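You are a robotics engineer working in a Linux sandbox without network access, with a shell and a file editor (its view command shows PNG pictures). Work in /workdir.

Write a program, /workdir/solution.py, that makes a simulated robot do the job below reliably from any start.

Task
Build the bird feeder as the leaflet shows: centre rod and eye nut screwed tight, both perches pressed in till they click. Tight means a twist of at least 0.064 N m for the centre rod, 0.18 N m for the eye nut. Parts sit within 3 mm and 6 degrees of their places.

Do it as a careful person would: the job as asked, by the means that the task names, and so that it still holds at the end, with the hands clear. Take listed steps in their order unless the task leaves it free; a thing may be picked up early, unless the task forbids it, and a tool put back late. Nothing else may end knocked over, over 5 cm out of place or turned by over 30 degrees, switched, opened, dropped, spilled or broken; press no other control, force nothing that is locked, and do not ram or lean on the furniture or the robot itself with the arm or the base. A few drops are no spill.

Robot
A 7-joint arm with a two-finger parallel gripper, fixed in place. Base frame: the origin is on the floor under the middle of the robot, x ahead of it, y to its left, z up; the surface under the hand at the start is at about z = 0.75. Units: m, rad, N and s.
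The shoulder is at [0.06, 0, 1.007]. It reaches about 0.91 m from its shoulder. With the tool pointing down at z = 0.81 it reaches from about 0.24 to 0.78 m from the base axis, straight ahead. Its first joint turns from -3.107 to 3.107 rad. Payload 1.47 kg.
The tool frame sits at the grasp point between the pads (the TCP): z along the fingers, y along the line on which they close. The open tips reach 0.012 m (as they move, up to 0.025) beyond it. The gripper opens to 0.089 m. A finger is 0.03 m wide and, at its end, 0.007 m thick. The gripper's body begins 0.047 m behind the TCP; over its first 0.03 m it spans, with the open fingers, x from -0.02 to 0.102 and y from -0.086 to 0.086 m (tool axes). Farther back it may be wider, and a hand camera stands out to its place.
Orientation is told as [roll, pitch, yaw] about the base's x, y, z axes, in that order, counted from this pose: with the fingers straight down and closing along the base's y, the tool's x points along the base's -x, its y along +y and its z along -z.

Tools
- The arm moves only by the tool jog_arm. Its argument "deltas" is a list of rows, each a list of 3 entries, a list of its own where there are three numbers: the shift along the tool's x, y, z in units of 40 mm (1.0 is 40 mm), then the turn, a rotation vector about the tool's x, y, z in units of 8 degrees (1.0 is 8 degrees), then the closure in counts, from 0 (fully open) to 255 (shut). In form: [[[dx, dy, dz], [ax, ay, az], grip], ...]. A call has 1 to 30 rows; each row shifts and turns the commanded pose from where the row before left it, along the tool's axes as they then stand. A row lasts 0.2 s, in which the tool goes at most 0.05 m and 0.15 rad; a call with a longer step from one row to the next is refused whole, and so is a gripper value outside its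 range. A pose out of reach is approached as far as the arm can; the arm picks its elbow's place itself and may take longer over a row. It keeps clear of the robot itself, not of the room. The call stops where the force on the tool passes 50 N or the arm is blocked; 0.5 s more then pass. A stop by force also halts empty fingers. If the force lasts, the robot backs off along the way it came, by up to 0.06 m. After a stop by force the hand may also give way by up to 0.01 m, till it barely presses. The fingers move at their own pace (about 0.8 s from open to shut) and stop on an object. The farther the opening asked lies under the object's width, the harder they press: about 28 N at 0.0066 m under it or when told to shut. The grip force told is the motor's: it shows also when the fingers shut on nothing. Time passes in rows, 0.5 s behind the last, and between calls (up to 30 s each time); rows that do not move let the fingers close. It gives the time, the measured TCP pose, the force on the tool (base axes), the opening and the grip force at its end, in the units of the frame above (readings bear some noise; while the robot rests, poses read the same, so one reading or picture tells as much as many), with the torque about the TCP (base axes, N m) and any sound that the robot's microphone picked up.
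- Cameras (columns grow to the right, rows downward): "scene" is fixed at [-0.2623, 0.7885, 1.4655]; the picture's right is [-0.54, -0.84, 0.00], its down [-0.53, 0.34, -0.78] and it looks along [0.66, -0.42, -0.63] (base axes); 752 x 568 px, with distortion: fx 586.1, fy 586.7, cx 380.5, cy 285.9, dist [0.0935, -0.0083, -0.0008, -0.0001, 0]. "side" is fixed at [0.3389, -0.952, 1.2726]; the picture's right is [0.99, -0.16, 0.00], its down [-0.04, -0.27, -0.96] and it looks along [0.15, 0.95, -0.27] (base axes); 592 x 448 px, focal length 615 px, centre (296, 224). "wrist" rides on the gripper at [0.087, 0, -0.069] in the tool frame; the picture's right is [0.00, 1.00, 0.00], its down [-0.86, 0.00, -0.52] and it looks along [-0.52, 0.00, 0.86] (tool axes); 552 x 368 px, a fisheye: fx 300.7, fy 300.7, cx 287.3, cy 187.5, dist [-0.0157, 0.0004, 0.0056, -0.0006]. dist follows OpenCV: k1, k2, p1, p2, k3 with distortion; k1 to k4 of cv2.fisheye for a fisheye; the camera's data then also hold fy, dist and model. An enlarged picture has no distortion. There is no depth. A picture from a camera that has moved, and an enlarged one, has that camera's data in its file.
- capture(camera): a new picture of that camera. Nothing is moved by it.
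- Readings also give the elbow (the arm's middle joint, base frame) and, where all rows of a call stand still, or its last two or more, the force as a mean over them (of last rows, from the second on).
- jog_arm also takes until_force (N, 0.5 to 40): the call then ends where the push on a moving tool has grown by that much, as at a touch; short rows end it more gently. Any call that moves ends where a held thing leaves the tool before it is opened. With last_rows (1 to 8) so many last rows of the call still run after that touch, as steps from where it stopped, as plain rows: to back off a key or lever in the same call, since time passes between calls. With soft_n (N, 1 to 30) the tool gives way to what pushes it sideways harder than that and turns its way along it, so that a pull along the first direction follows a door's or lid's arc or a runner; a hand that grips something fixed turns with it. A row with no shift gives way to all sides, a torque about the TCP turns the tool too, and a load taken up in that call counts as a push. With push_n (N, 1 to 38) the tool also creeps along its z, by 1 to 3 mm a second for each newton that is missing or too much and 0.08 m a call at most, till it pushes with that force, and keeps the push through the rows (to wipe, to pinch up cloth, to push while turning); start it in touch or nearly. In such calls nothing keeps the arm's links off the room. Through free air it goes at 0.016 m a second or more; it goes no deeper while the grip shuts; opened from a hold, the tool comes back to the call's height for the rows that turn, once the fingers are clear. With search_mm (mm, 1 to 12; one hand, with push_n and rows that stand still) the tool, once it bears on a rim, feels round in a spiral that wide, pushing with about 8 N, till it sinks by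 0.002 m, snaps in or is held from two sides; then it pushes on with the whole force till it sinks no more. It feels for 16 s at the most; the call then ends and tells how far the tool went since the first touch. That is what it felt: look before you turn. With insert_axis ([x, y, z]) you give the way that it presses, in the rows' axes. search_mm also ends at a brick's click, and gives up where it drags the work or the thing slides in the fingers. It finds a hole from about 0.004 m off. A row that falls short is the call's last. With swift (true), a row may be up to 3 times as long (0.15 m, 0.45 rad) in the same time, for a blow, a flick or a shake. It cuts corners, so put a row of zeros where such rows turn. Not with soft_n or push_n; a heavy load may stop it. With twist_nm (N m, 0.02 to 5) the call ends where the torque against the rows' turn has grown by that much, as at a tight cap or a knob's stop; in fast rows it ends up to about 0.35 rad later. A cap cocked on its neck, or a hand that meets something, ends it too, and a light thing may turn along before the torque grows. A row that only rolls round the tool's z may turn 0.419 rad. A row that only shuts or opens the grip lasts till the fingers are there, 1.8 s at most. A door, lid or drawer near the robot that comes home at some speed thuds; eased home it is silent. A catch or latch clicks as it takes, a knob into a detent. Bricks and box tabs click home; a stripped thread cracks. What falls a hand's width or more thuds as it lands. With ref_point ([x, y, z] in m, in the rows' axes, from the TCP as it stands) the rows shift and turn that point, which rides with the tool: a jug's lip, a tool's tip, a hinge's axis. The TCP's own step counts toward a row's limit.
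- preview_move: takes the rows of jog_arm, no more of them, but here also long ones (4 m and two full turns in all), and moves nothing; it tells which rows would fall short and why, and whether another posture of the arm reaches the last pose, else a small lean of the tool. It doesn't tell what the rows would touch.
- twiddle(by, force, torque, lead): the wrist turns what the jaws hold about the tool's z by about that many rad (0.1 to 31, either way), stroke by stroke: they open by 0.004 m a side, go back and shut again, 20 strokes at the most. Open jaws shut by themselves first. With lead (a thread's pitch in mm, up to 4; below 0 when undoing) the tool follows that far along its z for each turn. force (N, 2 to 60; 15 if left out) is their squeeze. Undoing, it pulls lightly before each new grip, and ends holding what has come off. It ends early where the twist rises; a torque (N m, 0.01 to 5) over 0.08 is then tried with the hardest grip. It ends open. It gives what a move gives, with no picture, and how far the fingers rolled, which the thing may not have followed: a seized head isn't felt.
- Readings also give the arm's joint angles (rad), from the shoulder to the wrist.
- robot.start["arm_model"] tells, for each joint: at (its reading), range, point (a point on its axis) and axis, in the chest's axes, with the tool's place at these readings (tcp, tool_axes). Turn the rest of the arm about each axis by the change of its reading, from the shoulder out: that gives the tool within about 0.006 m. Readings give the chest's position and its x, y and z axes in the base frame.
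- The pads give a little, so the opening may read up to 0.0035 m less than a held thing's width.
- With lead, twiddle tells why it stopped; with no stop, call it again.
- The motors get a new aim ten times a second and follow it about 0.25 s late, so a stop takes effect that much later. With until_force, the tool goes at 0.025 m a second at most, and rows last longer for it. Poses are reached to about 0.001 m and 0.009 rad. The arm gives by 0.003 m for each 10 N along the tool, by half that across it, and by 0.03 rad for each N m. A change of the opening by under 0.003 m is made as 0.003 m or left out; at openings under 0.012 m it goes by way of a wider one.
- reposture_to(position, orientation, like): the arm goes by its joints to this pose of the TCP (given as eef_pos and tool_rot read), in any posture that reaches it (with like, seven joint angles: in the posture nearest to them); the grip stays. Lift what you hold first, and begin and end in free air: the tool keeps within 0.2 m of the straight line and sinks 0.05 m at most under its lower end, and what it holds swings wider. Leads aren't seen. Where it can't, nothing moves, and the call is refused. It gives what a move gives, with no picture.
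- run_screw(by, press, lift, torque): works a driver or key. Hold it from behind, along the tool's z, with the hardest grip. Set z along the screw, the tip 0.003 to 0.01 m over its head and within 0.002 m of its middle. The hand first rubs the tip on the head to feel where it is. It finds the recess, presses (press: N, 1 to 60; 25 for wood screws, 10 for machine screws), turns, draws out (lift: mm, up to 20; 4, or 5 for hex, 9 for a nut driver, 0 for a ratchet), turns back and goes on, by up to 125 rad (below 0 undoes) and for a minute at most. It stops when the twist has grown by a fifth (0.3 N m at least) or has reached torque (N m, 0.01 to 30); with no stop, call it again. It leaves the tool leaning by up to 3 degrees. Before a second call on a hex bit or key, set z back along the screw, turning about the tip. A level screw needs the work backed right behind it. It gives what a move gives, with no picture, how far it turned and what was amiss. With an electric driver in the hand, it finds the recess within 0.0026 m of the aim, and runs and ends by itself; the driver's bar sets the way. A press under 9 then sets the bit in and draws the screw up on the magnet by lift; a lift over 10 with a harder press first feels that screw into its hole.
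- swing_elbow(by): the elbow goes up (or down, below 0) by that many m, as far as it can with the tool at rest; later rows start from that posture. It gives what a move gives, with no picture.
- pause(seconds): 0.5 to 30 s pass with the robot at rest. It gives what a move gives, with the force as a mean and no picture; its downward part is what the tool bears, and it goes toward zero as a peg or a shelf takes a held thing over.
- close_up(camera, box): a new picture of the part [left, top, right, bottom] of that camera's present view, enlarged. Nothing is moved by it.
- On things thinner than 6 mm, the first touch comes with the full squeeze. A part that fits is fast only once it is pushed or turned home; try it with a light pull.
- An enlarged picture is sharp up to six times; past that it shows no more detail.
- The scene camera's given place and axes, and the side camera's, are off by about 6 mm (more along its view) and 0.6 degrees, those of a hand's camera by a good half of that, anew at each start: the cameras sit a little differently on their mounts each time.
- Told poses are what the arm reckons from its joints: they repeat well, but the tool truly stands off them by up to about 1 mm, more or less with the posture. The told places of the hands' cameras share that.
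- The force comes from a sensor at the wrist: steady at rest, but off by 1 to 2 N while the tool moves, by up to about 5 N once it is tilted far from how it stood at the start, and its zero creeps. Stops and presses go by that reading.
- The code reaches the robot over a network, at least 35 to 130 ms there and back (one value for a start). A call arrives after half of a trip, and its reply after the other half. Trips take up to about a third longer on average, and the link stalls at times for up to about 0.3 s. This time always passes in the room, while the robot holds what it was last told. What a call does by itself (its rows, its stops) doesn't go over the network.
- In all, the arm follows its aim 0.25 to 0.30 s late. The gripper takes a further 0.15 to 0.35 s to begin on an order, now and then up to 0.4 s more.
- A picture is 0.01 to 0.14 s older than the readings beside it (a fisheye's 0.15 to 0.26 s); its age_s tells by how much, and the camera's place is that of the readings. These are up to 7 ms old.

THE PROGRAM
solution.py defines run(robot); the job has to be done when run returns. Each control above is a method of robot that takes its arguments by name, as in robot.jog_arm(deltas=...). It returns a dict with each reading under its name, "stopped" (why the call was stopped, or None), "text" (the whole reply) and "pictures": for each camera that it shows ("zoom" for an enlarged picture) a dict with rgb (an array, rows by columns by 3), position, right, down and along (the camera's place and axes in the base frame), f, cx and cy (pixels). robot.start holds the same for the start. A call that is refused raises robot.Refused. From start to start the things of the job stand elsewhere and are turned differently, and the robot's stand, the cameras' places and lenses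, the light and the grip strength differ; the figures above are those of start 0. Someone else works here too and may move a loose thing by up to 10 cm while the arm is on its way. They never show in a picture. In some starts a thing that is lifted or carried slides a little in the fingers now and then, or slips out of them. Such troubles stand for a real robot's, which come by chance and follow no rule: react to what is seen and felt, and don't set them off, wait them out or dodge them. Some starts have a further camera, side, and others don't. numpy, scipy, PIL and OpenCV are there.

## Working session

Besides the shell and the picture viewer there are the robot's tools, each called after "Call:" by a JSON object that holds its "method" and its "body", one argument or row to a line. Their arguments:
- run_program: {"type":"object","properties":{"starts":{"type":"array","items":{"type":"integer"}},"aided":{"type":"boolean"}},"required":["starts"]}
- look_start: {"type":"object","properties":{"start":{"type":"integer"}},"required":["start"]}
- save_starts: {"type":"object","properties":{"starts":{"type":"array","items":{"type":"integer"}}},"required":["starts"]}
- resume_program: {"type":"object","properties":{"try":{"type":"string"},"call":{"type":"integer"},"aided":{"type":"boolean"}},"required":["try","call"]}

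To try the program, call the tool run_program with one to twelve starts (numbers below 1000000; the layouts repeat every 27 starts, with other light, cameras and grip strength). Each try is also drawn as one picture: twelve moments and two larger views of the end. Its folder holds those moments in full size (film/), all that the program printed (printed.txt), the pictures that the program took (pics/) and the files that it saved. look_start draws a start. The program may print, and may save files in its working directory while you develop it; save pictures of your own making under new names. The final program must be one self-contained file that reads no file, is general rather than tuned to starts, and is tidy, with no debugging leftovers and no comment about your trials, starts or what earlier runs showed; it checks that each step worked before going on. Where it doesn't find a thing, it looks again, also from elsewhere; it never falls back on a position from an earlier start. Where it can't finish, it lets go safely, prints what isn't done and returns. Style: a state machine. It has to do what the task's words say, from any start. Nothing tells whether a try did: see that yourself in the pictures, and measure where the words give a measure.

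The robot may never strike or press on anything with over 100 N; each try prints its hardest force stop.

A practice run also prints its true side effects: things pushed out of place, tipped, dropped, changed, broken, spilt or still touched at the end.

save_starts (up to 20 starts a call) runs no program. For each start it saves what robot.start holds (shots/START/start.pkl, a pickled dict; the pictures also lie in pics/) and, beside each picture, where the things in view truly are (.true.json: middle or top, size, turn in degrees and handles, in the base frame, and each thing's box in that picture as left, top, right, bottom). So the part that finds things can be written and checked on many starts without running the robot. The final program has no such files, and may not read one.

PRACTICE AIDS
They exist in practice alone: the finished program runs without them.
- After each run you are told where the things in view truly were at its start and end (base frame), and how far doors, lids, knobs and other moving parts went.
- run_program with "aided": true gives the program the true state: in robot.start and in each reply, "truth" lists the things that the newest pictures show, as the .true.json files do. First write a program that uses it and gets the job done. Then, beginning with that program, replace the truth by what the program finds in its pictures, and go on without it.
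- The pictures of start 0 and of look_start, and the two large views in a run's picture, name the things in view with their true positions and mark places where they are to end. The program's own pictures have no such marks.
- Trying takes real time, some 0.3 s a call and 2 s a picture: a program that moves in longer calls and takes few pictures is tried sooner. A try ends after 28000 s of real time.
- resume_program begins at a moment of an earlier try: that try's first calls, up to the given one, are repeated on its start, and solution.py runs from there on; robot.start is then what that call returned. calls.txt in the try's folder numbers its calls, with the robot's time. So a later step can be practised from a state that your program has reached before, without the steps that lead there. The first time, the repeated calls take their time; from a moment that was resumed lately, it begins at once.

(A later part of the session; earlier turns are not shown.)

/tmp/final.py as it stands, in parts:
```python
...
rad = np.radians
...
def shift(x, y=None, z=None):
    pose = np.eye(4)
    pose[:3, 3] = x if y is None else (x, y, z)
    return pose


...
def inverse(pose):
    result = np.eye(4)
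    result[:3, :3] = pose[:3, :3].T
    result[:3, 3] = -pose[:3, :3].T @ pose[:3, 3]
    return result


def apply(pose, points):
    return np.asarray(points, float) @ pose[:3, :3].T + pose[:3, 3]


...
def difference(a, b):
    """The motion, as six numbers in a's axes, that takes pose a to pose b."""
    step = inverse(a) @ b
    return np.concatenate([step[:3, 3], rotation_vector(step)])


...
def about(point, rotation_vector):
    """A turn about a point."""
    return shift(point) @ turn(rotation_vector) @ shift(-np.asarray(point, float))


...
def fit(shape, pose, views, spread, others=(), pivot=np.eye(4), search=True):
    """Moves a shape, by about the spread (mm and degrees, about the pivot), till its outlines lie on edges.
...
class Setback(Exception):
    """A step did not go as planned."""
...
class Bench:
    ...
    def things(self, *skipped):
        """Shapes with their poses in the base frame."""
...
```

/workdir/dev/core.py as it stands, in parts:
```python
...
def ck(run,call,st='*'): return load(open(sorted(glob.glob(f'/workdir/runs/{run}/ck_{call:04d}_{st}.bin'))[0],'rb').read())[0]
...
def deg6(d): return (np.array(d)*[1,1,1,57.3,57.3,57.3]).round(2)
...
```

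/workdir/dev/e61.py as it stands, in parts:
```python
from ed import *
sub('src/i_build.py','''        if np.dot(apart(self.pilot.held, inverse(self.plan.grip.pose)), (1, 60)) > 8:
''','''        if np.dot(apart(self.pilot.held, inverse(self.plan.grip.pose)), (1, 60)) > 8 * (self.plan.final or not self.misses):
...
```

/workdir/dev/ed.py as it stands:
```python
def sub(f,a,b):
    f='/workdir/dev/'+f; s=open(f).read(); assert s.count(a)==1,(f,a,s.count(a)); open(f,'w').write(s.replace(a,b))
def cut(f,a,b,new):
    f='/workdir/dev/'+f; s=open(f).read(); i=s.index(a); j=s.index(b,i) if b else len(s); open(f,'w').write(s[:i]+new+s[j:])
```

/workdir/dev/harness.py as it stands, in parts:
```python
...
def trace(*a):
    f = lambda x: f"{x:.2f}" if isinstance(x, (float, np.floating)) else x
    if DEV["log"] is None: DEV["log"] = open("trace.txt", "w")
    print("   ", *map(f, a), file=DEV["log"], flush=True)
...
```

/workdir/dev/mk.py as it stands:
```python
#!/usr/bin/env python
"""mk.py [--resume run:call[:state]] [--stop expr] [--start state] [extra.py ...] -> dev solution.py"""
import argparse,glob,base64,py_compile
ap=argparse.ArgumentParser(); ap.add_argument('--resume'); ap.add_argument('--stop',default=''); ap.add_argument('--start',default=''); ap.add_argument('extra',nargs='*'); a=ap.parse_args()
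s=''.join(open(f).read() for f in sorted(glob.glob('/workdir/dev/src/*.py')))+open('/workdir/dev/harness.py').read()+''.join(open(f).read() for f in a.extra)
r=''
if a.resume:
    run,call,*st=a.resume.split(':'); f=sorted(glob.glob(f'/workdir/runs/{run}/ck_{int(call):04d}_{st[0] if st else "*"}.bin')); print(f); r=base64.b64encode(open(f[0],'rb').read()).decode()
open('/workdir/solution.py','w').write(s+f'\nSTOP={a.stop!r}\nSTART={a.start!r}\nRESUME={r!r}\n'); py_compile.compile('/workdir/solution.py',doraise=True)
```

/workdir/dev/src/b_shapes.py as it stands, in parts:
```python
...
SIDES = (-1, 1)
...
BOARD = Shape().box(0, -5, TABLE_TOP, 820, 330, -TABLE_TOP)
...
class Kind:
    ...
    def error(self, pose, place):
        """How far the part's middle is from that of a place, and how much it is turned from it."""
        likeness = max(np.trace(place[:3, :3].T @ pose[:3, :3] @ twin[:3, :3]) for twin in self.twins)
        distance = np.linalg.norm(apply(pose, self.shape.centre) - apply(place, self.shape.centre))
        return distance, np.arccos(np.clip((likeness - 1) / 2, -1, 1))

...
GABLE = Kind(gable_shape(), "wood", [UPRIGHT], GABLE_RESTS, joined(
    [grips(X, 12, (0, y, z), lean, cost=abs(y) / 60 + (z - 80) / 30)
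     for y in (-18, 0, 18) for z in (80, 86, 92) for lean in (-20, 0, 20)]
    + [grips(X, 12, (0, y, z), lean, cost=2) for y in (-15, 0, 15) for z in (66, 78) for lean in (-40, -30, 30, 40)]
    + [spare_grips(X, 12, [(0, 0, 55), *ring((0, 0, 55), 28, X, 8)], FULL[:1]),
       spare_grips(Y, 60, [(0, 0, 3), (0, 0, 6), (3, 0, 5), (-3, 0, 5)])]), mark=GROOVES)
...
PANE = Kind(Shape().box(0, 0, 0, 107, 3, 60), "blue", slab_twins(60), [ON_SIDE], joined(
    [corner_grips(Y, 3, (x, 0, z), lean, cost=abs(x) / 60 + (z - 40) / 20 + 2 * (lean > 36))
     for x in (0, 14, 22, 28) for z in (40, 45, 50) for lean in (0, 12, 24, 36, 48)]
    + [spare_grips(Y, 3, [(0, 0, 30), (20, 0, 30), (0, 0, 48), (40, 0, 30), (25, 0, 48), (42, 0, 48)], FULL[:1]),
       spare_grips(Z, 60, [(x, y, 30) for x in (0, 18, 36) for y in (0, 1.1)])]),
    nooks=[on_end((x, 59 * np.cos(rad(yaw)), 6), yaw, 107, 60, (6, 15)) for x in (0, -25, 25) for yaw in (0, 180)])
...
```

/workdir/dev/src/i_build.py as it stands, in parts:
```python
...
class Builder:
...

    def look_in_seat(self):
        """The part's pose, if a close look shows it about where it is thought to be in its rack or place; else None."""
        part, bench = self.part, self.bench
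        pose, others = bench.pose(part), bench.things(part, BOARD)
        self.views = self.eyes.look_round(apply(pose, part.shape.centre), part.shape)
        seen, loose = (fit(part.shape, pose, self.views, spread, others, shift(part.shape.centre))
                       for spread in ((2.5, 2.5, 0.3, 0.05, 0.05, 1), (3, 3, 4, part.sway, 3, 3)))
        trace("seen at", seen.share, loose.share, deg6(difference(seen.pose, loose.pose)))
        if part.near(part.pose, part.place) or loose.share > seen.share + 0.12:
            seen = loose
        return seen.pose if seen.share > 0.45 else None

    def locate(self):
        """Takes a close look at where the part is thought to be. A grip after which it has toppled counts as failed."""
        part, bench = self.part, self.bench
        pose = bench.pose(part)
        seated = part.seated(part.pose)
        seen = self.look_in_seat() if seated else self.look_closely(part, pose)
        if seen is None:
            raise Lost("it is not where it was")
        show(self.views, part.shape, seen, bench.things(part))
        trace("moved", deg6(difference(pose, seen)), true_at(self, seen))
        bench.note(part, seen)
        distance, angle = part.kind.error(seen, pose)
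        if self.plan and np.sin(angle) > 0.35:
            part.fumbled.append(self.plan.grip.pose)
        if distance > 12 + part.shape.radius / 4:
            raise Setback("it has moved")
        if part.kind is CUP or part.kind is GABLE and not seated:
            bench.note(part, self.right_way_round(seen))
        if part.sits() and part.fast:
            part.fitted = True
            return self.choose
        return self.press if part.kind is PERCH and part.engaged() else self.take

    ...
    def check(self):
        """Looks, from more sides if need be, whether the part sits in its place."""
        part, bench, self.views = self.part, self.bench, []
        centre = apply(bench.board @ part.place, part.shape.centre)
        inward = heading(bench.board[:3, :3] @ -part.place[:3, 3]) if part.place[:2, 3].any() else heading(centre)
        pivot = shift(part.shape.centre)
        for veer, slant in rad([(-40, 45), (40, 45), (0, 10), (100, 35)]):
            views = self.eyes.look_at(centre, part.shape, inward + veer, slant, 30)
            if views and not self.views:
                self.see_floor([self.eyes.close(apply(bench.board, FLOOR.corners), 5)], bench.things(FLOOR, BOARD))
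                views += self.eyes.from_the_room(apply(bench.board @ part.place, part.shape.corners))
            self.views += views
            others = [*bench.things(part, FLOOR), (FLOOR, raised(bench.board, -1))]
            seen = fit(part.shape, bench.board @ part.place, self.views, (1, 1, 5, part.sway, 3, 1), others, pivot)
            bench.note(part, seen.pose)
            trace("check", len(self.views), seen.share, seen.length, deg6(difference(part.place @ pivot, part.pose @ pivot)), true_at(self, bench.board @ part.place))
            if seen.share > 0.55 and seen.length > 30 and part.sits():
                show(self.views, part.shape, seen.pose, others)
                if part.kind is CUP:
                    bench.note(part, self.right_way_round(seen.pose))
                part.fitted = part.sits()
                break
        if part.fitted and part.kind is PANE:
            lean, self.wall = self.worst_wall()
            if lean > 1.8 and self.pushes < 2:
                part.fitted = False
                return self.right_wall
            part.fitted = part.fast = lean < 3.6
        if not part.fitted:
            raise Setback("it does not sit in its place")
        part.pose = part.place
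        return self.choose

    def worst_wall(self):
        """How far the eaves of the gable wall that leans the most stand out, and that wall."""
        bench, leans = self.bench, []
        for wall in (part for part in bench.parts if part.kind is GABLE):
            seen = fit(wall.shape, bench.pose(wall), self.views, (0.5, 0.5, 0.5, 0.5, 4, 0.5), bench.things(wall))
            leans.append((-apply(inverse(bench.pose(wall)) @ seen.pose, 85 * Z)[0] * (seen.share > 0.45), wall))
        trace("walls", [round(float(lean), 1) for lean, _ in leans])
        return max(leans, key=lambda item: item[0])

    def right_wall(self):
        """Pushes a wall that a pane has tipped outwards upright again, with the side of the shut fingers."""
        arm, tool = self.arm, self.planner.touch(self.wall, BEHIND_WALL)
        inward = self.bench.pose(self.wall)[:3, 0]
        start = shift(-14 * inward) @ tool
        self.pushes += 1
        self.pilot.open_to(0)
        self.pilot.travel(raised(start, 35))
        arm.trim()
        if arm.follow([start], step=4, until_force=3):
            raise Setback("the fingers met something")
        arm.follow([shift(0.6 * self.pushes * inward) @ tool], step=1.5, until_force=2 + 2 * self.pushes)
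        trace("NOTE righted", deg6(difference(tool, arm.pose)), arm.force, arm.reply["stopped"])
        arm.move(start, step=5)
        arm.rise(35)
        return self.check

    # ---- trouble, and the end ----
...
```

View /tmp/a.png

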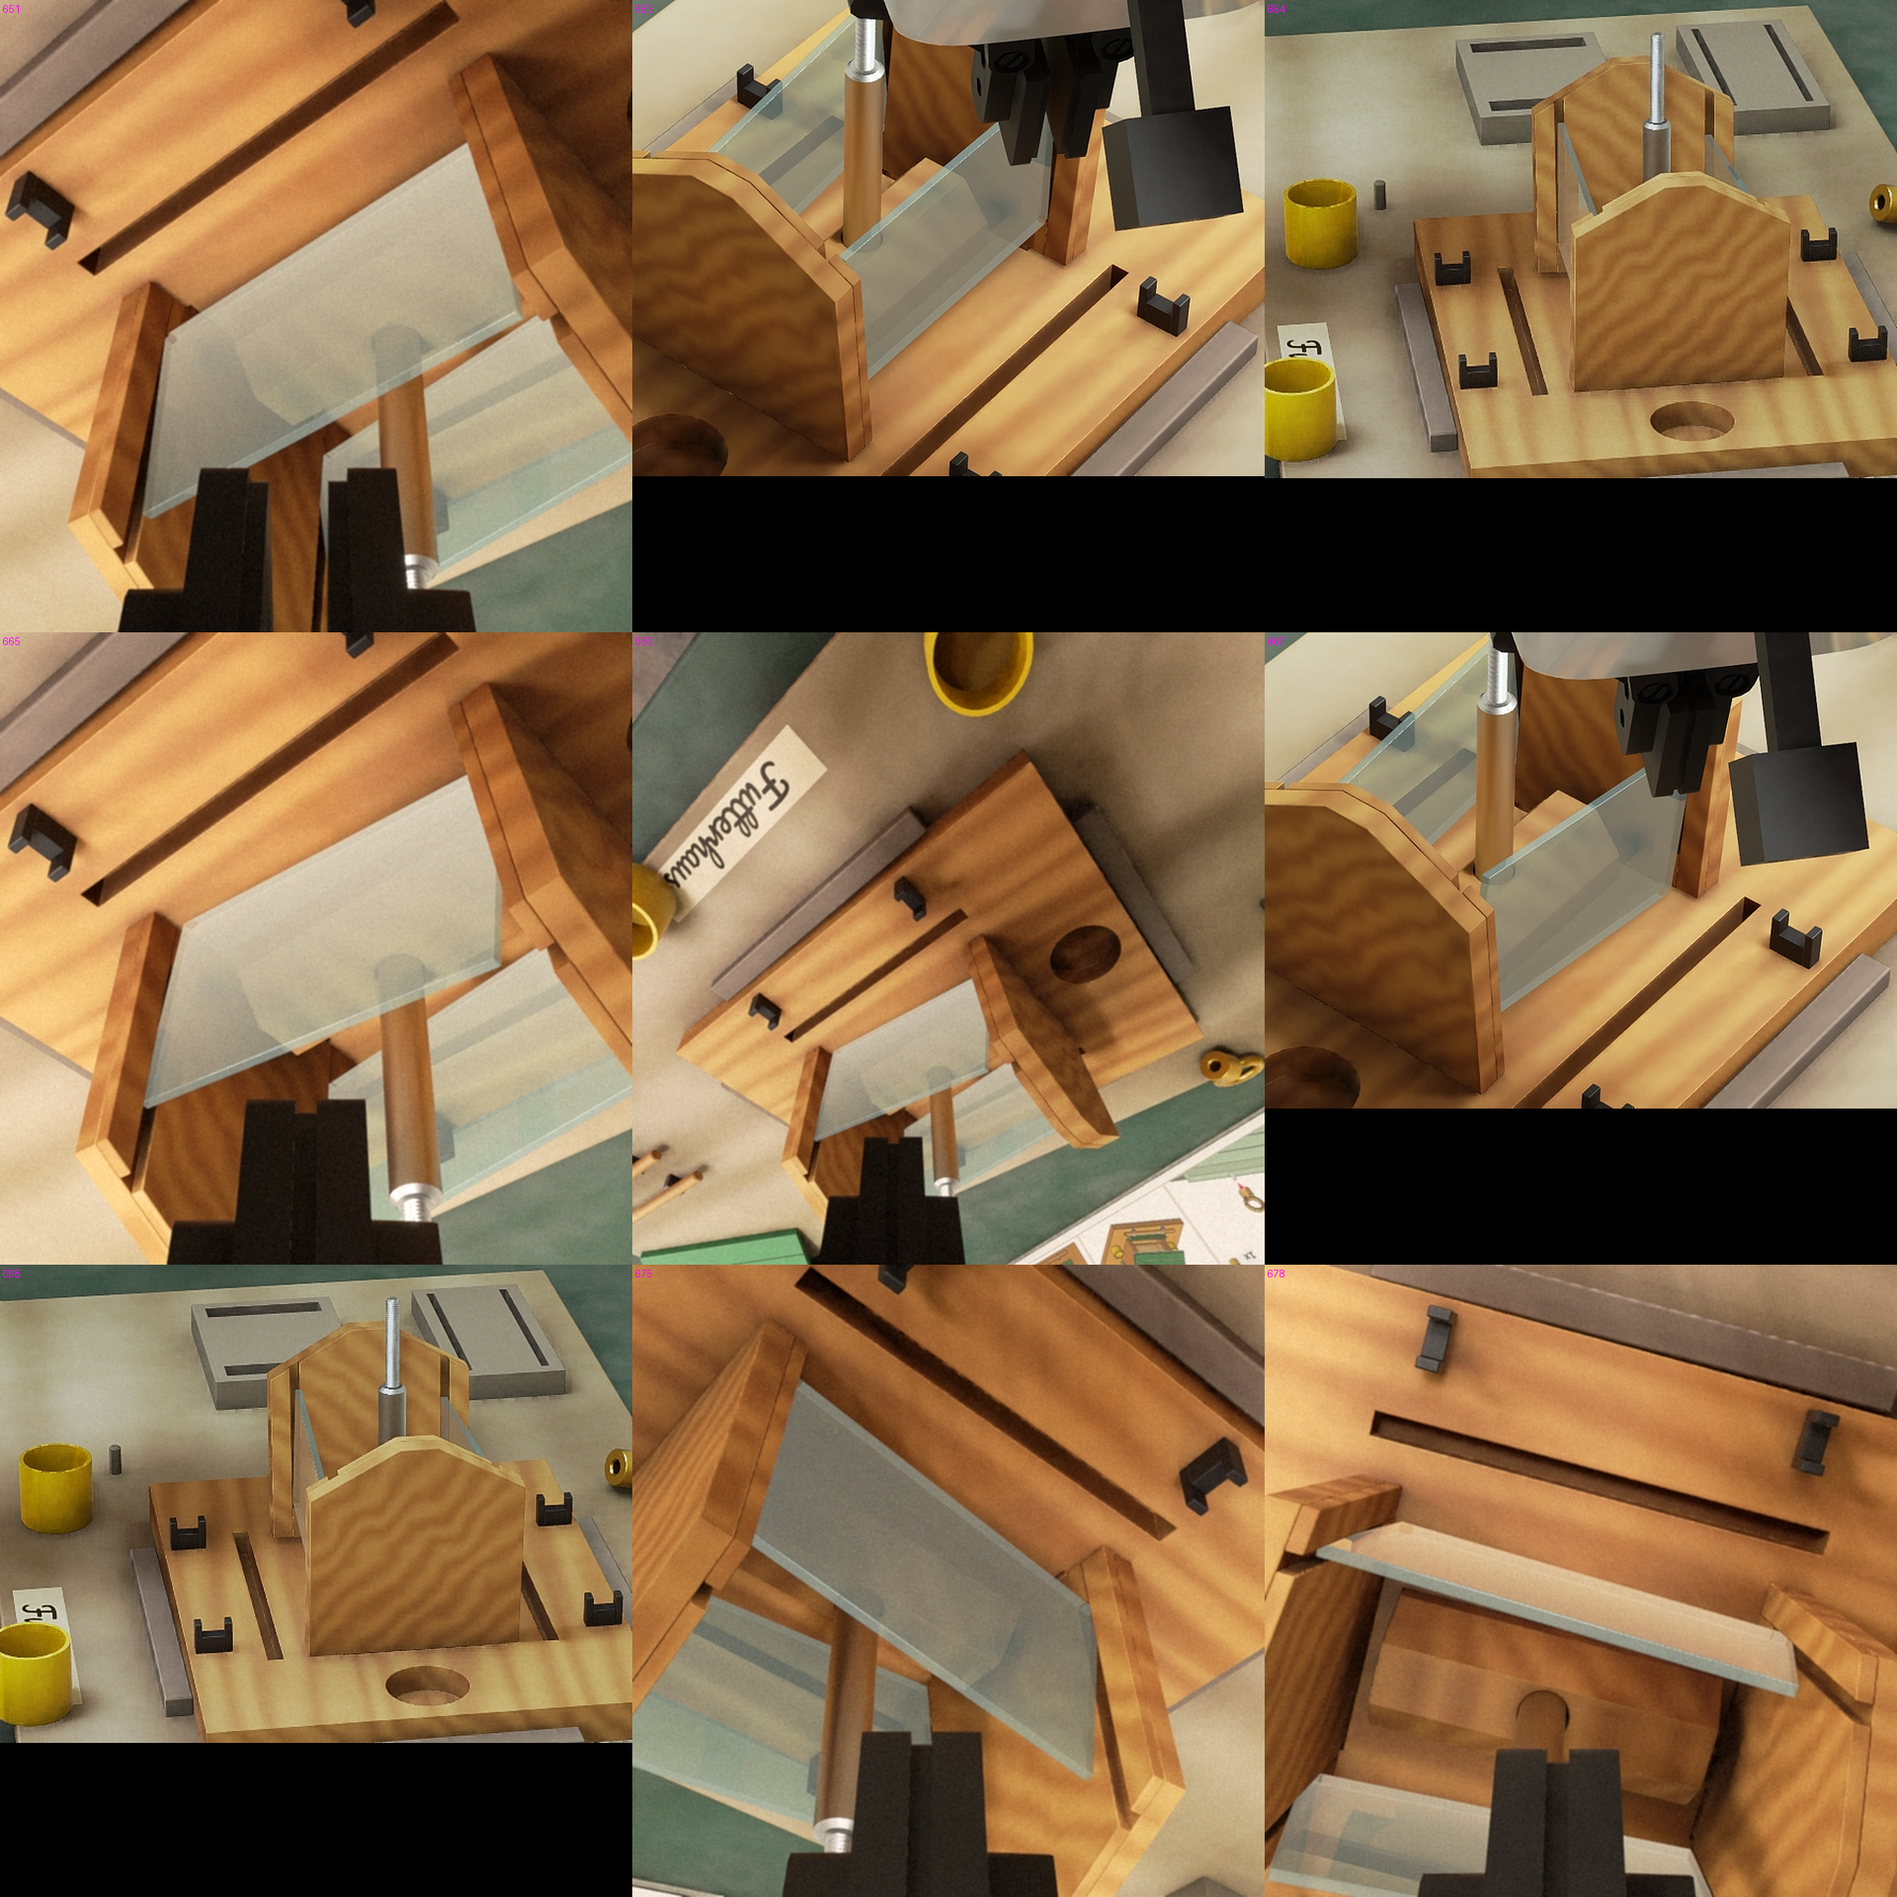

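```bash
cd /workdir/dev && cat > e62.py <<'E'
from ed import *
sub('src/i_build.py','''        if part.fitted and part.kind is PANE:
            lean, self.wall = self.worst_wall()
            if lean > 1.8 and self.pushes < 2:
                part.fitted = False
                return self.right_wall
            part.fitted = part.fast = lean < 3.6
        if not part.fitted:
            raise Setback("it does not sit in its place")
        part.pose = part.place
        return self.choose

    def worst_wall(self):
        """How far the eaves of the gable wall that leans the most stand out, and that wall."""
        bench, leans = self.bench, []
        for wall in (part for part in bench.parts if part.kind is GABLE):
            seen = fit(wall.shape, bench.pose(wall), self.views, (0.5, 0.5, 0.5, 0.5, 4, 0.5), bench.things(wall))
            leans.append((-apply(inverse(bench.pose(wall)) @ seen.pose, 85 * Z)[0] * (seen.share > 0.45), wall))
        trace("walls", [round(float(lean), 1) for lean, _ in leans])
        return max(leans, key=lambda item: item[0])
''','''        if not part.fitted:
            raise Setback("it does not sit in its place")
        part.pose = part.place
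        return self.check_walls if part.kind is PANE else self.choose

    def lean(self, wall):
        """How far the newest pictures show the eaves of a gable wall to stand out."""
        pose = self.bench.pose(wall)
        seen = fit(wall.shape, pose, self.views, (0.5, 0.5, 0.5, 0.5, 4, 0.5), self.bench.things(wall))
        return -apply(inverse(pose) @ seen.pose, 85 * Z)[0] * (seen.share > 0.45)

    def check_walls(self):
        """A wall that leans out a little is pushed back. One that leans further is held so by a pane, which is redone."""
        part, bench = self.part, self.bench
        leans = {wall: self.lean(wall) for wall in bench.parts if wall.kind is GABLE}
        trace("walls", [round(float(lean), 1) for lean in leans.values()])
        self.wall = max(leans, key=leans.get)
        if leans[self.wall] < 1.8 or leans[self.wall] < 3 and self.pushes:
            return self.choose
        part.fitted = False
        if leans[self.wall] < 3.9 and self.pushes < 2:
            return self.right_wall
        for other in bench.parts:
            if other.kind is PANE and other.fitted and not other.doubted:
                seen = self.look_in_seat(other)
                if seen is None or np.dot(PANE.error(seen, bench.pose(other)), (1, 60)) > 3:
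                    part.fitted, other.fitted, other.fast, other.doubted = True, False, False, True
                    return self.choose
        part.fast = False
        raise Setback("the walls lean apart")
''')
sub('src/i_build.py','''    def look_in_seat(self):
        """The part's pose, if a close look shows it about where it is thought to be in its rack or place; else None."""
        part, bench = self.part, self.bench
        pose, others = bench.pose(part), bench.things(part, BOARD)
''','''    def look_in_seat(self, part):
        """A part's pose, if a close look shows it about where it is thought to be in its rack or place; else None."""
        pose, others = self.bench.pose(part), self.bench.things(part, BOARD)
''')
sub('src/i_build.py','self.look_in_seat() if seated','self.look_in_seat(part) if seated')
E
PYTHONPATH=. python3 e62.py; ./mk.py --resume 034_start2719:648:check --stop 'part=="first trough board"'
```

```text
['/workdir/runs/034_start2719/ck_0648_check.bin']
```

Call:
{"method": "resume_program", "body": {
  "try": "034_start2719",
  "call": 648
}}

```text
start 2719: the program ran to its end; ended at 1564 s after 413 calls; force stops 0; side effects: none; picture: runs/036_start2719/film.png
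truly, at the start (base frame, m): seed wedge middle [0.051, 0.512, 0.78], turned 149.0 degrees; gable wall middle [0.159, 0.548, 0.82], turned -45.0 degrees; clear pane middle [0.253, 0.585, 0.796], turned -45.0 degrees; trough board middle [0.52, 0.011, 0.78], turned -45.0 degrees; seed cup middle [0.217, 0.31, 0.778], turned 55.0 degrees; gable wall middle [0.216, 0.491, 0.82], turned 135.0 degrees; clear pane middle [0.281, 0.614, 0.796], turned -45.0 degrees; trough board middle [0.548, 0.039, 0.78], turned -45.0 degrees; seed cup middle [0.327, 0.165, 0.778], turned -21.0 degrees; feeder roof middle [0.741, 0.164, 0.788], turned -71.0 degrees; centre rod middle [0.205, 0.368, 0.835], turned -45.0 degrees; perch middle [0.59, 0.067, 0.775], turned -45.0 degrees; perch middle [0.616, 0.093, 0.775], turned -45.0 degrees; eye nut middle [0.423, 0.511, 0.768], turned 151.0 degrees; feeder floor middle [0.403, 0.318, 0.778], turned -45.0 degrees; feeder project board middle [0.4, 0.315, 0.764], turned -45.0 degrees
truly, at the end (base frame, m): seed wedge middle [0.402, 0.318, 0.786], turned -46.0 degrees; gable wall middle [0.363, 0.359, 0.822], turned -46.0 degrees; clear pane middle [0.427, 0.343, 0.824], turned -46.0 degrees; trough board middle [0.52, 0.011, 0.78], turned -45.0 degrees; seed cup middle [0.217, 0.31, 0.778], turned 55.0 degrees; gable wall middle [0.442, 0.278, 0.822], turned 134.0 degrees; clear pane middle [0.378, 0.295, 0.824], turned -46.0 degrees; trough board middle [0.548, 0.039, 0.78], turned -45.0 degrees; seed cup middle [0.327, 0.165, 0.778], turned -21.0 degrees; feeder roof middle [0.746, 0.166, 0.786], turned -69.0 degrees; centre rod middle [0.403, 0.318, 0.842], turned -46.0 degrees; perch middle [0.59, 0.067, 0.775], turned -45.0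 degrees; perch middle [0.616, 0.093, 0.775], turned -45.0 degrees; eye nut middle [0.423, 0.511, 0.768], turned 151.0 degrees; feeder floor middle [0.403, 0.318, 0.778], turned -46.0 degrees; feeder project board middle [0.4, 0.315, 0.764], turned -45.0 degrees
Second pane: the walls lean apart.
Second pane: it does not sit in its place.
Second pane: it does not sit in its place.
Second pane: the walls lean apart.
First pane: the walls lean apart.
```

```bash
cd /workdir/dev; grep -v "floor \|carry\|line_up\|release\|recover\|gap \|hover\|take \|lift " /workdir/runs/036_start2719/trace.txt | cut -c1-130 | head -70
```

```text
    [648] t=992 check second pane
    check 3 0.93 235.00 [-0.    0.05 -0.14  0.03  0.42  0.31] 
    [654] t=996 check_walls second pane
    walls [6.6, 0.0]
    seen at 0.70 0.72 [ 1.05 -0.02 -0.72  0.08 -2.01  0.29]
    SETBACK the walls lean apart
    [664] t=1014 locate second pane
    seen at 0.93 0.93 [-0.09 -0.   -0.05  0.    0.17 -0.04]
    moved [-0.09  0.4  -0.21  0.    0.18  0.16] 
    plan 0.93 True False 3 [28  0 40] [ 0.  0. -1.] 0.00 [-0. -0.  1.] [ 0. -0.  1.]
    in hand 0.92 0.92 134.97 [ 0.    0.   -0.47] [-0.    0.    0.   -0.    0.17  0.  ] 
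    in hand 0.92 0.92 239.92 [-0.    0.   -0.38] [-0.    0.    0.    0.    0.04  0.  ] 
    [689] t=1044 slide_in second pane
    down 0.63 [-0.35  0.42  0.63  0.04 -0.05  0.01] [-0.2 -0.3  1. ] 2.70 stopped in row 15: t
    [701] t=1061 check second pane
    check 3 0.42 244.00 [ 0.   -1.3  -3.58 -0.24 -0.36  0.24] 
    check 4 0.39 371.00 [ 0.   -1.02 -3.38  0.36 -0.21  0.74] 
    check 5 0.56 538.00 [ 0.   -0.85 -3.63 -0.06  0.32  1.58] 
    check 6 0.54 646.00 [ 0.   -0.79 -3.97 -0.07 -0.59  1.41] 
    SETBACK it does not sit in its place
    [724] t=1108 locate second pane
    seen at 0.71 0.72 [-0.05  0.2  -0.09  0.23  0.08  0.05]
    moved [-0.04  1.02 -0.04  0.29  0.08 -2.62] 
    plan 1.02 True False 3 [28  0 40] [ 0.  0. -1.] 0.00 [-0.01 -0.    1.  ] [ 0. -0.  1.]
    in hand 0.50 0.72 106.97 [0.2  0.19 0.07] [ 8.29  0.    9.96  0.   -8.08 -0.  ] 
    NOTE put back
    [745] t=1137 locate second pane
    seen at 0.72 0.72 [ 0.02 -0.   -0.15  0.03 -0.04  0.  ]
    moved [ 0.02 -0.03 -0.25  0.04 -0.04 -0.34] 
    plan 1.42 True False 3 [28  0 50] [-0.21  0.   -0.98] 0.00 [0.01 0.   1.  ] [ 0. -0.  1.]
    in hand 0.58 0.83 156.94 [ 0.27  0.19 -0.04] [ 9.47 -0.    3.4  -0.   -8.07 -0.  ] 
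    NOTE put back
    [768] t=1173 locate second pane
    seen at 0.55 0.71 [-0.15 -1.91 -2.88 -1.41  0.35  0.01]
    moved [-0.2  -1.51 -2.69 -1.41  0.36 -1.59] 
    plan 1.48 True False 3 [22  0 40] [-0.41  0.   -0.91] 0.00 [ 0.   -0.02  1.  ] [ 0. -0.  1.]
    in hand 0.65 0.91 150.95 [ 0.28  0.01 -0.1 ] [ 5.97 -0.    0.47 -0.   -8.53  0.  ] 
    in hand 0.65 0.90 250.92 [ 0.26  0.26 -0.14] [ 5.69  0.    0.08 -0.   -8.59  0.  ] 
    [793] t=1205 measure second pane
    in hand 0.46 0.88 325.56 [ 0.42  0.06 -0.07] [ 5.95 -0.   -0.15  0.   -8.52  0.  ] 
    NOTE mended True [  0.22 -34.06  32.08]
    in hand 0.92 0.92 250.89 [ 0.    0.   -0.31] [-0.    0.    0.   -0.   -0.05 -0.  ] 
    [807] t=1222 slide_in second pane
    down 0.37 [ 0.51 -0.63  0.37 -0.16 -0.42 -0.06] [ 1.8 -1.1  2.7] 2.70 
    [819] t=1238 check second pane
    check 3 0.47 233.00 [-0.   -0.36 -3.28  1.29 -0.1   0.86] 
    check 4 0.41 366.00 [-0.   -0.62 -3.95 -0.31 -0.07  0.64] 
    check 5 0.86 533.00 [ 0.01 -0.66 -4.94  0.03 -6.45  0.19] 
    check 6 0.88 629.00 [ 0.   -0.57 -5.08  0.11 -6.56  0.13] 
    SETBACK it does not sit in its place
    [839] t=1278 locate second pane
    seen at 0.94 0.95 [-0.14  0.08 -0.04  0.1   0.28 -0.12]
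    moved [-0.15 -0.51 -0.23  0.13  0.29 -0.01] 
    plan 1.68 True False 3 [28  0 45] [-0.41  0.   -0.91] 0.00 [0.11 0.   0.99] [ 0. -0.  1.]
    in hand 0.88 0.88 156.97 [ 0.   -0.28 -0.39] [ 0.   -0.    0.   -0.   -0.29  0.  ] 
    in hand 0.91 0.91 247.92 [ 0.    0.   -0.35] [ 0.   -0.   -0.   -0.   -0.14  0.  ] 
    [864] t=1306 slide_in second pane
    down 0.01 [ 1.06  0.46  0.01  0.05  0.01 -0.2 ] [-1.1  0.4  1.4] 2.70 
    [877] t=1324 check second pane
    check 3 0.92 235.00 [-0.   -0.84  1.24  0.28 -0.31 -0.12] 
    [885] t=1330 check_walls second pane
    walls [6.0, 7.5]
    seen at 0.56 0.74 [-0.51  1.42  0.78  1.25  0.96 -0.1 ]
    SETBACK the walls lean apart
    [895] t=1348 locate second pane
    seen at 0.94 0.95 [ 0.23  0.01  0.02  0.03 -0.44  0.12]
    moved [ 0.24 -0.26 -0.37  0.04 -0.46 -0.25] 
    plan 1.48 True False 3 [22  0 40] [-0.41  0.   -0.91] 0.00 [ 0.01 -0.    1.  ] [ 0. -0.  1.]
    in hand 0.92 0.92 155.97 [ 0.01  0.   -0.32] [-0.   -0.    0.   -0.   -0.34  0.  ] 
    in hand 0.89 0.89 244.93 [ 0.    0.   -0.35] [-0.   -0.    0.    0.   -0.16  0.  ] 
```

```bash
cd /workdir/dev && cat > e63.py <<'E'
from ed import *
sub('src/i_build.py','''    def look_in_seat(self, part):
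''','''    def fit_in_seat(self, part, pose, spread, others):
        """How the newest pictures show a part near a pose in its seat, where a pane may have sunk at one end."""
        poses = [pose] + [pose @ about(53.5 * end * X, -rad(6) * end * Y) for end in SIDES if part.kind is PANE]
        return max((fit(part.shape, pose, self.views, spread, others, shift(part.shape.centre)) for pose in poses),
                   key=support)

    def look_in_seat(self, part):
''')
sub('src/i_build.py','''        seen, loose = (fit(part.shape, pose, self.views, spread, others, shift(part.shape.centre))
                       for spread in ((2.5, 2.5, 0.3, 0.05, 0.05, 1), (3, 3, 4, part.sway, 3, 3)))
''','''        seen = fit(part.shape, pose, self.views, (2.5, 2.5, 0.3, 0.05, 0.05, 1), others, shift(part.shape.centre))
        loose = self.fit_in_seat(part, pose, (3, 3, 4, part.sway, 3, 3), others)
''')
sub('src/i_build.py','''            seen = fit(part.shape, bench.board @ part.place, self.views, (1, 1, 5, part.sway, 3, 1), others, pivot)
''','''            seen = self.fit_in_seat(part, bench.board @ part.place, (1, 1, 5, part.sway, 3, 1), others)
''')
sub('src/i_build.py','''        pivot = shift(part.shape.centre)
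        for veer''','''        for veer''')
sub('src/i_build.py','deg6(difference(part.place @ pivot, part.pose @ pivot))','deg6(difference(part.place @ shift(part.shape.centre), part.pose @ shift(part.shape.centre)))')
E
PYTHONPATH=. python3 e63.py; cat > t52.py <<'E'
from core import *
run='036_start2719'
for f in sorted(glob.glob(f'/workdir/runs/{run}/ck_*')):
    call,st=os.path.basename(f)[3:7],os.path.basename(f)[8:-4]
    if st not in('recover','take','check_walls'): continue
    b=ck(run,int(call),st); bench=b.bench
    if b.part.kind is not PANE: continue
    out=[]
    for part in bench.parts[4:6]:
        pv=shift(part.shape.centre); pose=bench.board@part.place
        s=b.fit_in_seat(part,pose,(3,3,4,3,3,3),bench.things(part,BOARD))
        out.append(f"{s.share:.2f} {s.length:.0f} {deg6(difference(pose@pv,s.pose@pv))}")
    print(call,st,len(b.views),b.part.name,*out,sep=' | ')
E
python3 t52.py;  grep -v "floor \|carry\|line_up\|release\|recover\|gap \|hover\|take \|lift " /workdir/runs/036_start2719/trace.txt | cut -c1-130 | tail -n +71
```

```text
0654 | check_walls | 3 | second pane | 0.94 136 [-2.88 -0.39 -5.43  0.22 -6.79  0.57] | 0.86 277 [-4.25 -0.15  0.17  0.04 -0.43 -0.25]
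0662 | recover | 2 | second pane | 0.94 301 [-3.66 -0.29 -4.68  0.1  -6.87  0.43] | 0.94 142 [-0.    0.52  0.77 -0.48  0.11  0.25]
0670 | take | 2 | second pane | 0.96 243 [-2.89 -0.15 -5.27  0.01 -6.99  0.52] | 0.93 247 [-0.    0.4  -0.21  0.    0.18  0.16]
0722 | recover | 6 | second pane | 0.88 300 [-0.    0.05 -4.89  0.03 -6.    0.37] | 0.91 622 [-1.03 -0.09 -7.07  0.09 -8.61 -0.18]
0730 | take | 2 | second pane | 0.96 239 [ 0.   -0.22 -3.57 -0.01 -6.15  0.5 ] | 0.93 247 [-1.68 -0.16 -6.21  0.17 -8.57 -0.16]
0753 | take | 2 | second pane | 0.97 245 [-2.94 -0.21 -4.86  0.02 -6.4   0.33] | 0.94 242 [-1.2  -0.26 -6.66  0.19 -8.51 -0.48]
0774 | take | 2 | second pane | 0.96 242 [-2.72 -0.3  -6.92  0.08 -8.7   0.28] | 0.90 244 [-3.15  0.92 -6.9   1.43 -8.54 -1.94]
0837 | recover | 6 | second pane | 0.82 302 [-0.39 -0.11 -5.61  0.98 -6.31  0.23] | 0.88 629 [ 0.   -0.57 -5.07  0.11 -6.56  0.13]
0845 | take | 2 | second pane | 0.96 242 [-2.86 -0.79 -5.58  1.03 -6.46  0.23] | 0.92 247 [-2.38 -1.16 -5.57  0.23 -6.24  0.13]
0885 | check_walls | 3 | second pane | 0.93 136 [ 3.09 -1.21 -3.45  1.49 -5.37  0.75] | 0.85 275 [-5.14 -1.02  1.53  0.29 -1.26 -0.76]
0893 | recover | 2 | second pane | 0.94 301 [-3.32 -0.91 -4.64  1.32 -6.04  0.25] | 0.93 141 [ 3.46  0.11  0.15 -0.15 -0.31 -0.33]
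0901 | take | 2 | second pane | 0.96 249 [-2.94 -1.12 -4.87  1.19 -6.17  0.32] | 0.95 244 [ 0.   -0.27 -0.37  0.04 -0.46 -0.25]
0945 | check_walls | 4 | second pane | 0.84 192 [-3.03 -1.4  -3.94  1.36 -4.86  1.02] | 0.79 394 [-4.49 -0.19  0.25  0.05 -0.51 -0.56]
0960 | take | 2 | first pane | 0.97 291 [-0.47 -1.4  -4.77  1.3  -5.93  0.25] | 0.86 139 [ 3.42 -0.25 -0.05 -0.11  0.95 -0.53]
1010 | check_walls | 3 | first pane | 0.97 214 [ 0.    0.27  0.21 -0.02 -0.7   0.46] | 0.94 228 [-4.54  0.12  0.23  0.47 -0.47  0.4 ]
1016 | recover | 2 | first pane | 0.97 239 [ 3.44  0.68 -0.06 -0.15 -0.76  0.55] | 0.95 268 [ 3.4   0.42 -0.42  0.48 -0.48  0.35]
1024 | take | 2 | first pane | 0.97 264 [ 0.    0.57 -0.27  0.   -0.7   0.52] | 0.96 126 [ 0.    0.47  0.02  0.27 -0.2   0.15]
1061 | check_walls | 3 | first pane | 0.97 210 [-0.    0.09 -0.35  0.48  0.6  -0.08] | 0.96 204 [ 3.41  0.23 -0.31  0.2   0.7   0.03]
    [920] t=1376 slide_in second pane
    down -0.32 [-0.46  0.23 -0.32 -0.15  0.22 -0.1 ] [-0.8 -0.5  2.2] 2.70 
    [932] t=1393 check second pane
    check 3 0.87 235.00 [-0.   -1.52  2.41  0.38 -0.19 -0.4 ] 
    check 4 0.83 355.00 [ 0.   -0.28  0.37  0.05 -0.36 -0.45] 
    [945] t=1418 check_walls second pane
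    walls [6.1, 7.5]
    seen at 0.56 0.73 [-0.52  1.46  1.45  1.19  0.97 -0.1 ]
    [953] t=1430 choose second pane
    [953] t=1430 locate first pane
    seen at 0.56 0.73 [ 0.54  1.16 -1.09  1.27 -1.04  0.21]
    moved [ 0.55 -0.27 -1.19  1.26 -1.05 -0.49] 
    plan 0.85 True False 3 [28  0 40] [ 0.  0. -1.] 0.00 [-0.02 -0.02  1.  ] [ 0. -0.  1.]
    in hand 0.70 0.88 87.94 [ 0.07  0.12 -0.2 ] [ 2.38 -0.    5.95 -0.   -5.48 -0.  ] 
    in hand 0.66 0.86 250.84 [ 0.21  0.21 -0.12] [ 2.47  0.    5.08  0.   -4.83 -0.  ] 
    [978] t=1463 measure first pane
    in hand 0.55 0.89 324.70 [ 0.33  0.33 -0.06] [ 2.65  0.    5.11 -0.   -5.    0.  ] 
    NOTE mended True [ 0.4  34.28 32.02]
    in hand 0.88 0.88 254.78 [ 0.   -0.   -0.35] [-0.    0.    0.    0.    0.15 -0.  ] 
    [992] t=1478 slide_in first pane
    down 0.74 [0.05 0.56 0.74 0.08 0.07 0.49] [-1.6 -0.8  2.4] 2.70 
    [1004] t=1494 check first pane
    check 3 0.97 214.00 [ 0.    0.27  0.21 -0.02 -0.7   0.46] 
    [1010] t=1498 check_walls first pane
    walls [6.0, 0.7]
    seen at 0.89 0.95 [ 0.25  0.45  0.07  0.43 -0.47  0.11]
    SETBACK the walls lean apart
    [1018] t=1510 locate first pane
    seen at 0.95 0.97 [ 0.35 -0.01  0.02  0.   -0.67  0.19]
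    moved [ 0.37  0.57 -0.26  0.   -0.7   0.52] 
    plan 0.89 True False 3 [28  0 40] [ 0.  0. -1.] 0.00 [-0.01  0.    1.  ] [ 0. -0.  1.]
    in hand 0.92 0.92 94.93 [-0.01 -0.24 -0.45] [-0.   -0.    0.    0.   -0.05  0.  ] 
    in hand 0.89 0.89 254.84 [-0.    0.   -0.36] [-0.    0.    0.    0.    0.27  0.  ] 
    [1042] t=1542 slide_in first pane
    down -0.55 [-0.75  0.81 -0.55  0.12  0.34 -0.08] [-1.2 -0.6  2.8] 2.70 
    [1054] t=1559 check first pane
    check 3 0.97 210.00 [ 0.    0.09 -0.35  0.48  0.6  -0.08] 
    [1061] t=1564 check_walls first pane
    walls [0.1, 1.0]
    [1061] t=1564 choose first pane
    [1061] t=1564 locate first trough board
    end 1563.70
```

```bash
cd /workdir/dev && cat > e64.py <<'E'
from ed import *
sub('src/i_build.py','''        poses = [pose] + [pose @ about(53.5 * end * X, -rad(6) * end * Y) for end in SIDES if part.kind is PANE]
        return max((fit(part.shape, pose, self.views, spread, others, shift(part.shape.centre)) for pose in poses),
                   key=support)
''','''        poses = [pose] + [pose @ about(53.5 * end * X, -rad(6) * end * Y) for end in SIDES if part.kind is PANE]
        fits = [fit(part.shape, pose, self.views, spread, others, shift(part.shape.centre)) for pose in poses]
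        return max(fits, key=lambda seen: seen.share + 0.1 * (seen is fits[0]))
''')
sub('src/i_build.py','''np.dot(PANE.error(seen, bench.pose(other)), (1, 60)) > 3:''','''PANE.error(seen, bench.pose(other))[1] > rad(2.5):''')
sub('src/i_build.py','''        """A wall that leans out a little is pushed back. One that leans further is held so by a pane, which is redone."""''',
'''        """A wall that leans out a little is pushed back; where it leans further, a pane has to be put in anew."""''')
E
PYTHONPATH=. python3 e64.py; python3 t52.py | cut -c1-150;  ./mk.py --resume 034_start2718:357:check --stop 'part=="first trough board"'
```

```text
0654 | check_walls | 3 | second pane | 0.94 136 [-2.88 -0.39 -5.43  0.22 -6.79  0.57] | 0.93 235 [-0.    0.03 -0.11  0.04  0.46  0.34]
0662 | recover | 2 | second pane | 0.94 301 [-3.66 -0.29 -4.68  0.1  -6.87  0.43] | 0.94 142 [-0.    0.52  0.77 -0.48  0.11  0.25]
0670 | take | 2 | second pane | 0.96 243 [-2.89 -0.15 -5.27  0.01 -6.99  0.52] | 0.93 247 [-0.    0.4  -0.21  0.    0.18  0.16]
0722 | recover | 6 | second pane | 0.88 300 [-0.    0.05 -4.89  0.03 -6.    0.37] | 0.91 622 [-1.03 -0.09 -7.07  0.09 -8.61 -0.18]
0730 | take | 2 | second pane | 0.96 239 [ 0.   -0.22 -3.57 -0.01 -6.15  0.5 ] | 0.93 247 [-1.68 -0.16 -6.21  0.17 -8.57 -0.16]
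0753 | take | 2 | second pane | 0.97 245 [-2.94 -0.21 -4.86  0.02 -6.4   0.33] | 0.94 242 [-1.2  -0.26 -6.66  0.19 -8.51 -0.48]
0774 | take | 2 | second pane | 0.96 242 [-2.72 -0.3  -6.92  0.08 -8.7   0.28] | 0.90 244 [-3.15  0.92 -6.9   1.43 -8.54 -1.94]
0837 | recover | 6 | second pane | 0.82 298 [ 0.   -0.12 -5.55  0.97 -6.27  0.23] | 0.88 629 [ 0.   -0.57 -5.07  0.11 -6.56  0.13]
0845 | take | 2 | second pane | 0.96 242 [-2.86 -0.79 -5.58  1.03 -6.46  0.23] | 0.92 247 [-2.38 -1.16 -5.57  0.23 -6.24  0.13]
0885 | check_walls | 3 | second pane | 0.93 135 [-0.   -1.3  -3.66  1.5  -5.84  0.42] | 0.91 236 [-0.   -0.99  1.47  0.29 -0.62 -0.34]
0893 | recover | 2 | second pane | 0.94 301 [-3.32 -0.91 -4.64  1.32 -6.04  0.25] | 0.93 138 [ 0.    0.14  0.16 -0.15 -0.44 -0.27]
0901 | take | 2 | second pane | 0.96 249 [-2.94 -1.12 -4.87  1.19 -6.17  0.32] | 0.95 244 [ 0.   -0.27 -0.37  0.04 -0.46 -0.25]
0945 | check_walls | 4 | second pane | 0.84 191 [-0.   -1.38 -3.65  1.35 -4.73  1.14] | 0.83 355 [ 0.   -0.3   0.4   0.06 -0.43 -0.51]
0960 | take | 2 | first pane | 0.97 291 [-0.47 -1.4  -4.77  1.3  -5.93  0.25] | 0.86 140 [-0.   -0.35 -0.26 -0.15  0.28 -0.18]
1010 | check_walls | 3 | first pane | 0.97 214 [ 0.    0.27  0.21 -0.02 -0.7   0.46] | 0.96 204 [ 0.    0.14  0.28  0.47 -0.43  0.42]
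1016 | recover | 2 | first pane | 0.97 236 [ 0.    0.64 -0.1  -0.14 -0.8   0.56] | 0.95 265 [ 0.    0.4  -0.45  0.48 -0.5   0.36]
1024 | take | 2 | first pane | 0.97 264 [ 0.    0.57 -0.27  0.   -0.7   0.52] | 0.96 126 [ 0.    0.47  0.02  0.27 -0.2   0.15]
1061 | check_walls | 3 | first pane | 0.97 210 [-0.    0.09 -0.35  0.48  0.6  -0.08] | 0.96 203 [-0.    0.23 -0.28  0.2   0.69  0.03]
['/workdir/runs/034_start2718/ck_0357_check.bin']
```

Call:
{"method": "resume_program", "body": {
  "try": "034_start2718",
  "call": 357
}}

```text
start 2718: the program ran to its end; ended at 642 s after 27 calls; force stops 0; side effects: none; picture: runs/037_start2718/film.png
truly, at the start (base frame, m): seed wedge middle [0.029, 0.525, 0.78], turned -128.0 degrees; gable wall middle [0.124, 0.583, 0.82], turned -45.0 degrees; clear pane middle [0.218, 0.621, 0.796], turned -45.0 degrees; trough board middle [0.484, 0.046, 0.78], turned -45.0 degrees; seed cup middle [0.491, 0.223, 0.778], turned 50.0 degrees; gable wall middle [0.18, 0.527, 0.82], turned 135.0 degrees; clear pane middle [0.246, 0.649, 0.796], turned -45.0 degrees; trough board middle [0.513, 0.074, 0.78], turned -45.0 degrees; seed cup middle [0.294, 0.225, 0.778], turned 71.0 degrees; feeder roof middle [0.703, 0.231, 0.79], turned 24.0 degrees; centre rod middle [0.17, 0.403, 0.835], turned -45.0 degrees; perch middle [0.555, 0.103, 0.775], turned -45.0 degrees; perch middle [0.581, 0.128, 0.775], turned -45.0 degrees; eye nut middle [0.571, 0.359, 0.769], turned -166.0 degrees; feeder floor middle [0.368, 0.354, 0.778], turned -45.0 degrees; feeder project board middle [0.364, 0.35, 0.764], turned -45.0 degrees
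truly, at the end (base frame, m): seed wedge middle [0.369, 0.353, 0.786], turned -45.0 degrees; gable wall middle [0.329, 0.394, 0.822], turned -45.0 degrees; clear pane middle [0.393, 0.378, 0.824], turned -45.0 degrees; trough board middle [0.484, 0.046, 0.78], turned -45.0 degrees; seed cup middle [0.491, 0.223, 0.778], turned 50.0 degrees; gable wall middle [0.408, 0.314, 0.822], turned 135.0 degrees; clear pane middle [0.344, 0.33, 0.824], turned -45.0 degrees; trough board middle [0.513, 0.074, 0.78], turned -45.0 degrees; seed cup middle [0.294, 0.225, 0.778], turned 71.0 degrees; feeder roof middle [0.703, 0.231, 0.79], turned 24.0 degrees; centre rod middle [0.369, 0.354, 0.842], turned -45.0 degrees; perch middle [0.555, 0.103, 0.775], turned -45.0 degrees; perch middle [0.581, 0.128, 0.775], turned -45.0 degrees; eye nut middle [0.571, 0.359, 0.769], turned -166.0 degrees; feeder floor middle [0.369, 0.354, 0.778], turned -45.0 degrees; feeder project board middle [0.364, 0.35, 0.764], turned -45.0 degrees
```

```bash
cd /workdir/dev; cut -c1-130 /workdir/runs/037_start2718/trace.txt | head -40; ./mk.py --resume 034_start2720:479:take --stop 'part=="second trough board"'
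```

```text
    [357] t=572 check second pane
    floor 0.86 220.11 [-0.34  0.28  0.06  0.02  0.02 -0.02]
    check 3 0.85 251.00 [ 0.    0.15 -0.11 -0.    0.16 -0.42] 
    [365] t=588 check_walls second pane
    walls [3.7, -0.2]
    [365] t=588 right_wall second pane
    NOTE righted [-1.87 -0.08 -0.04  0.06 -0.1  -0.26] [ 0.3 -0.3 -0.1] None
    [372] t=611 check second pane
    floor 0.90 207.53 [ 0.16 -0.38 -0.03  0.02  0.02  0.02]
    check 3 0.88 252.00 [ 0.    1.58 -2.06 -0.23 -0.55 -0.8 ] 
    check 4 0.87 372.00 [-0.    1.38 -1.73 -0.29 -0.08 -0.57] 
    [384] t=642 check_walls second pane
    walls [0.6, -0.2]
    [384] t=642 choose second pane
    [384] t=642 locate first trough board
    end 642.20
['/workdir/runs/034_start2720/ck_0479_take.bin']
```

Call:
{"method": "resume_program", "body": {
  "try": "034_start2720",
  "call": 479
}}

```text
start 2720: the program ran to its end; ended at 1466 s after 354 calls; force stops 0; side effects: none; picture: runs/038_start2720/film.png
truly, at the start (base frame, m): seed wedge middle [0.357, 0.407, 0.78], turned -60.0 degrees; gable wall middle [0.5, 0.375, 0.82], turned -90.0 degrees; clear pane middle [0.593, 0.335, 0.796], turned -90.0 degrees; trough board middle [0.375, -0.26, 0.78], turned -90.0 degrees; seed cup middle [0.371, -0.148, 0.778], turned 74.0 degrees; gable wall middle [0.5, 0.295, 0.82], turned 90.0 degrees; clear pane middle [0.633, 0.335, 0.796], turned -90.0 degrees; trough board middle [0.415, -0.26, 0.78], turned -90.0 degrees; seed cup middle [0.367, -0.077, 0.778], turned -68.0 degrees; feeder roof middle [0.643, -0.305, 0.784], turned 74.0 degrees; centre rod middle [0.405, 0.215, 0.835], turned -90.0 degrees; perch middle [0.465, -0.27, 0.775], turned -90.0 degrees; perch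 middle [0.501, -0.27, 0.775], turned -90.0 degrees; eye nut middle [0.348, 0.143, 0.769], turned -165.0 degrees
truly, at the end (base frame, m): seed wedge middle [0.51, 0.041, 0.786], turned 90.0 degrees; gable wall middle [0.51, 0.097, 0.822], turned -90.0 degrees; clear pane middle [0.544, 0.04, 0.824], turned 90.0 degrees; trough board middle [0.375, -0.26, 0.78], turned -90.0 degrees; seed cup middle [0.371, -0.148, 0.778], turned 75.0 degrees; gable wall middle [0.51, -0.016, 0.822], turned 90.0 degrees; clear pane middle [0.476, 0.04, 0.824], turned -90.0 degrees; trough board middle [0.569, 0.04, 0.782], turned 90.0 degrees; seed cup middle [0.367, -0.077, 0.778], turned -68.0 degrees; feeder roof middle [0.643, -0.305, 0.784], turned 74.0 degrees; centre rod middle [0.51, 0.04, 0.842], turned -90.0 degrees; perch middle [0.465, -0.271, 0.775], turned -90.0 degrees; perch middle [0.501, -0.27, 0.775], turned -90.0 degrees; eye nut middle [0.348, 0.143, 0.769], turned -165.0 degrees; feeder floor middle [0.51, 0.04, 0.778], turned -90.0 degrees; feeder project board middle [0.505, 0.04, 0.764], turned -90.0 degrees
First trough board: it does not find the slot.
First trough board: it does not find the slot.
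First trough board: it slipped out of the fingers.
First trough board: it does not find the slot.
First trough board: the fingers did not get it.
First trough board: the fingers did not get it.
```

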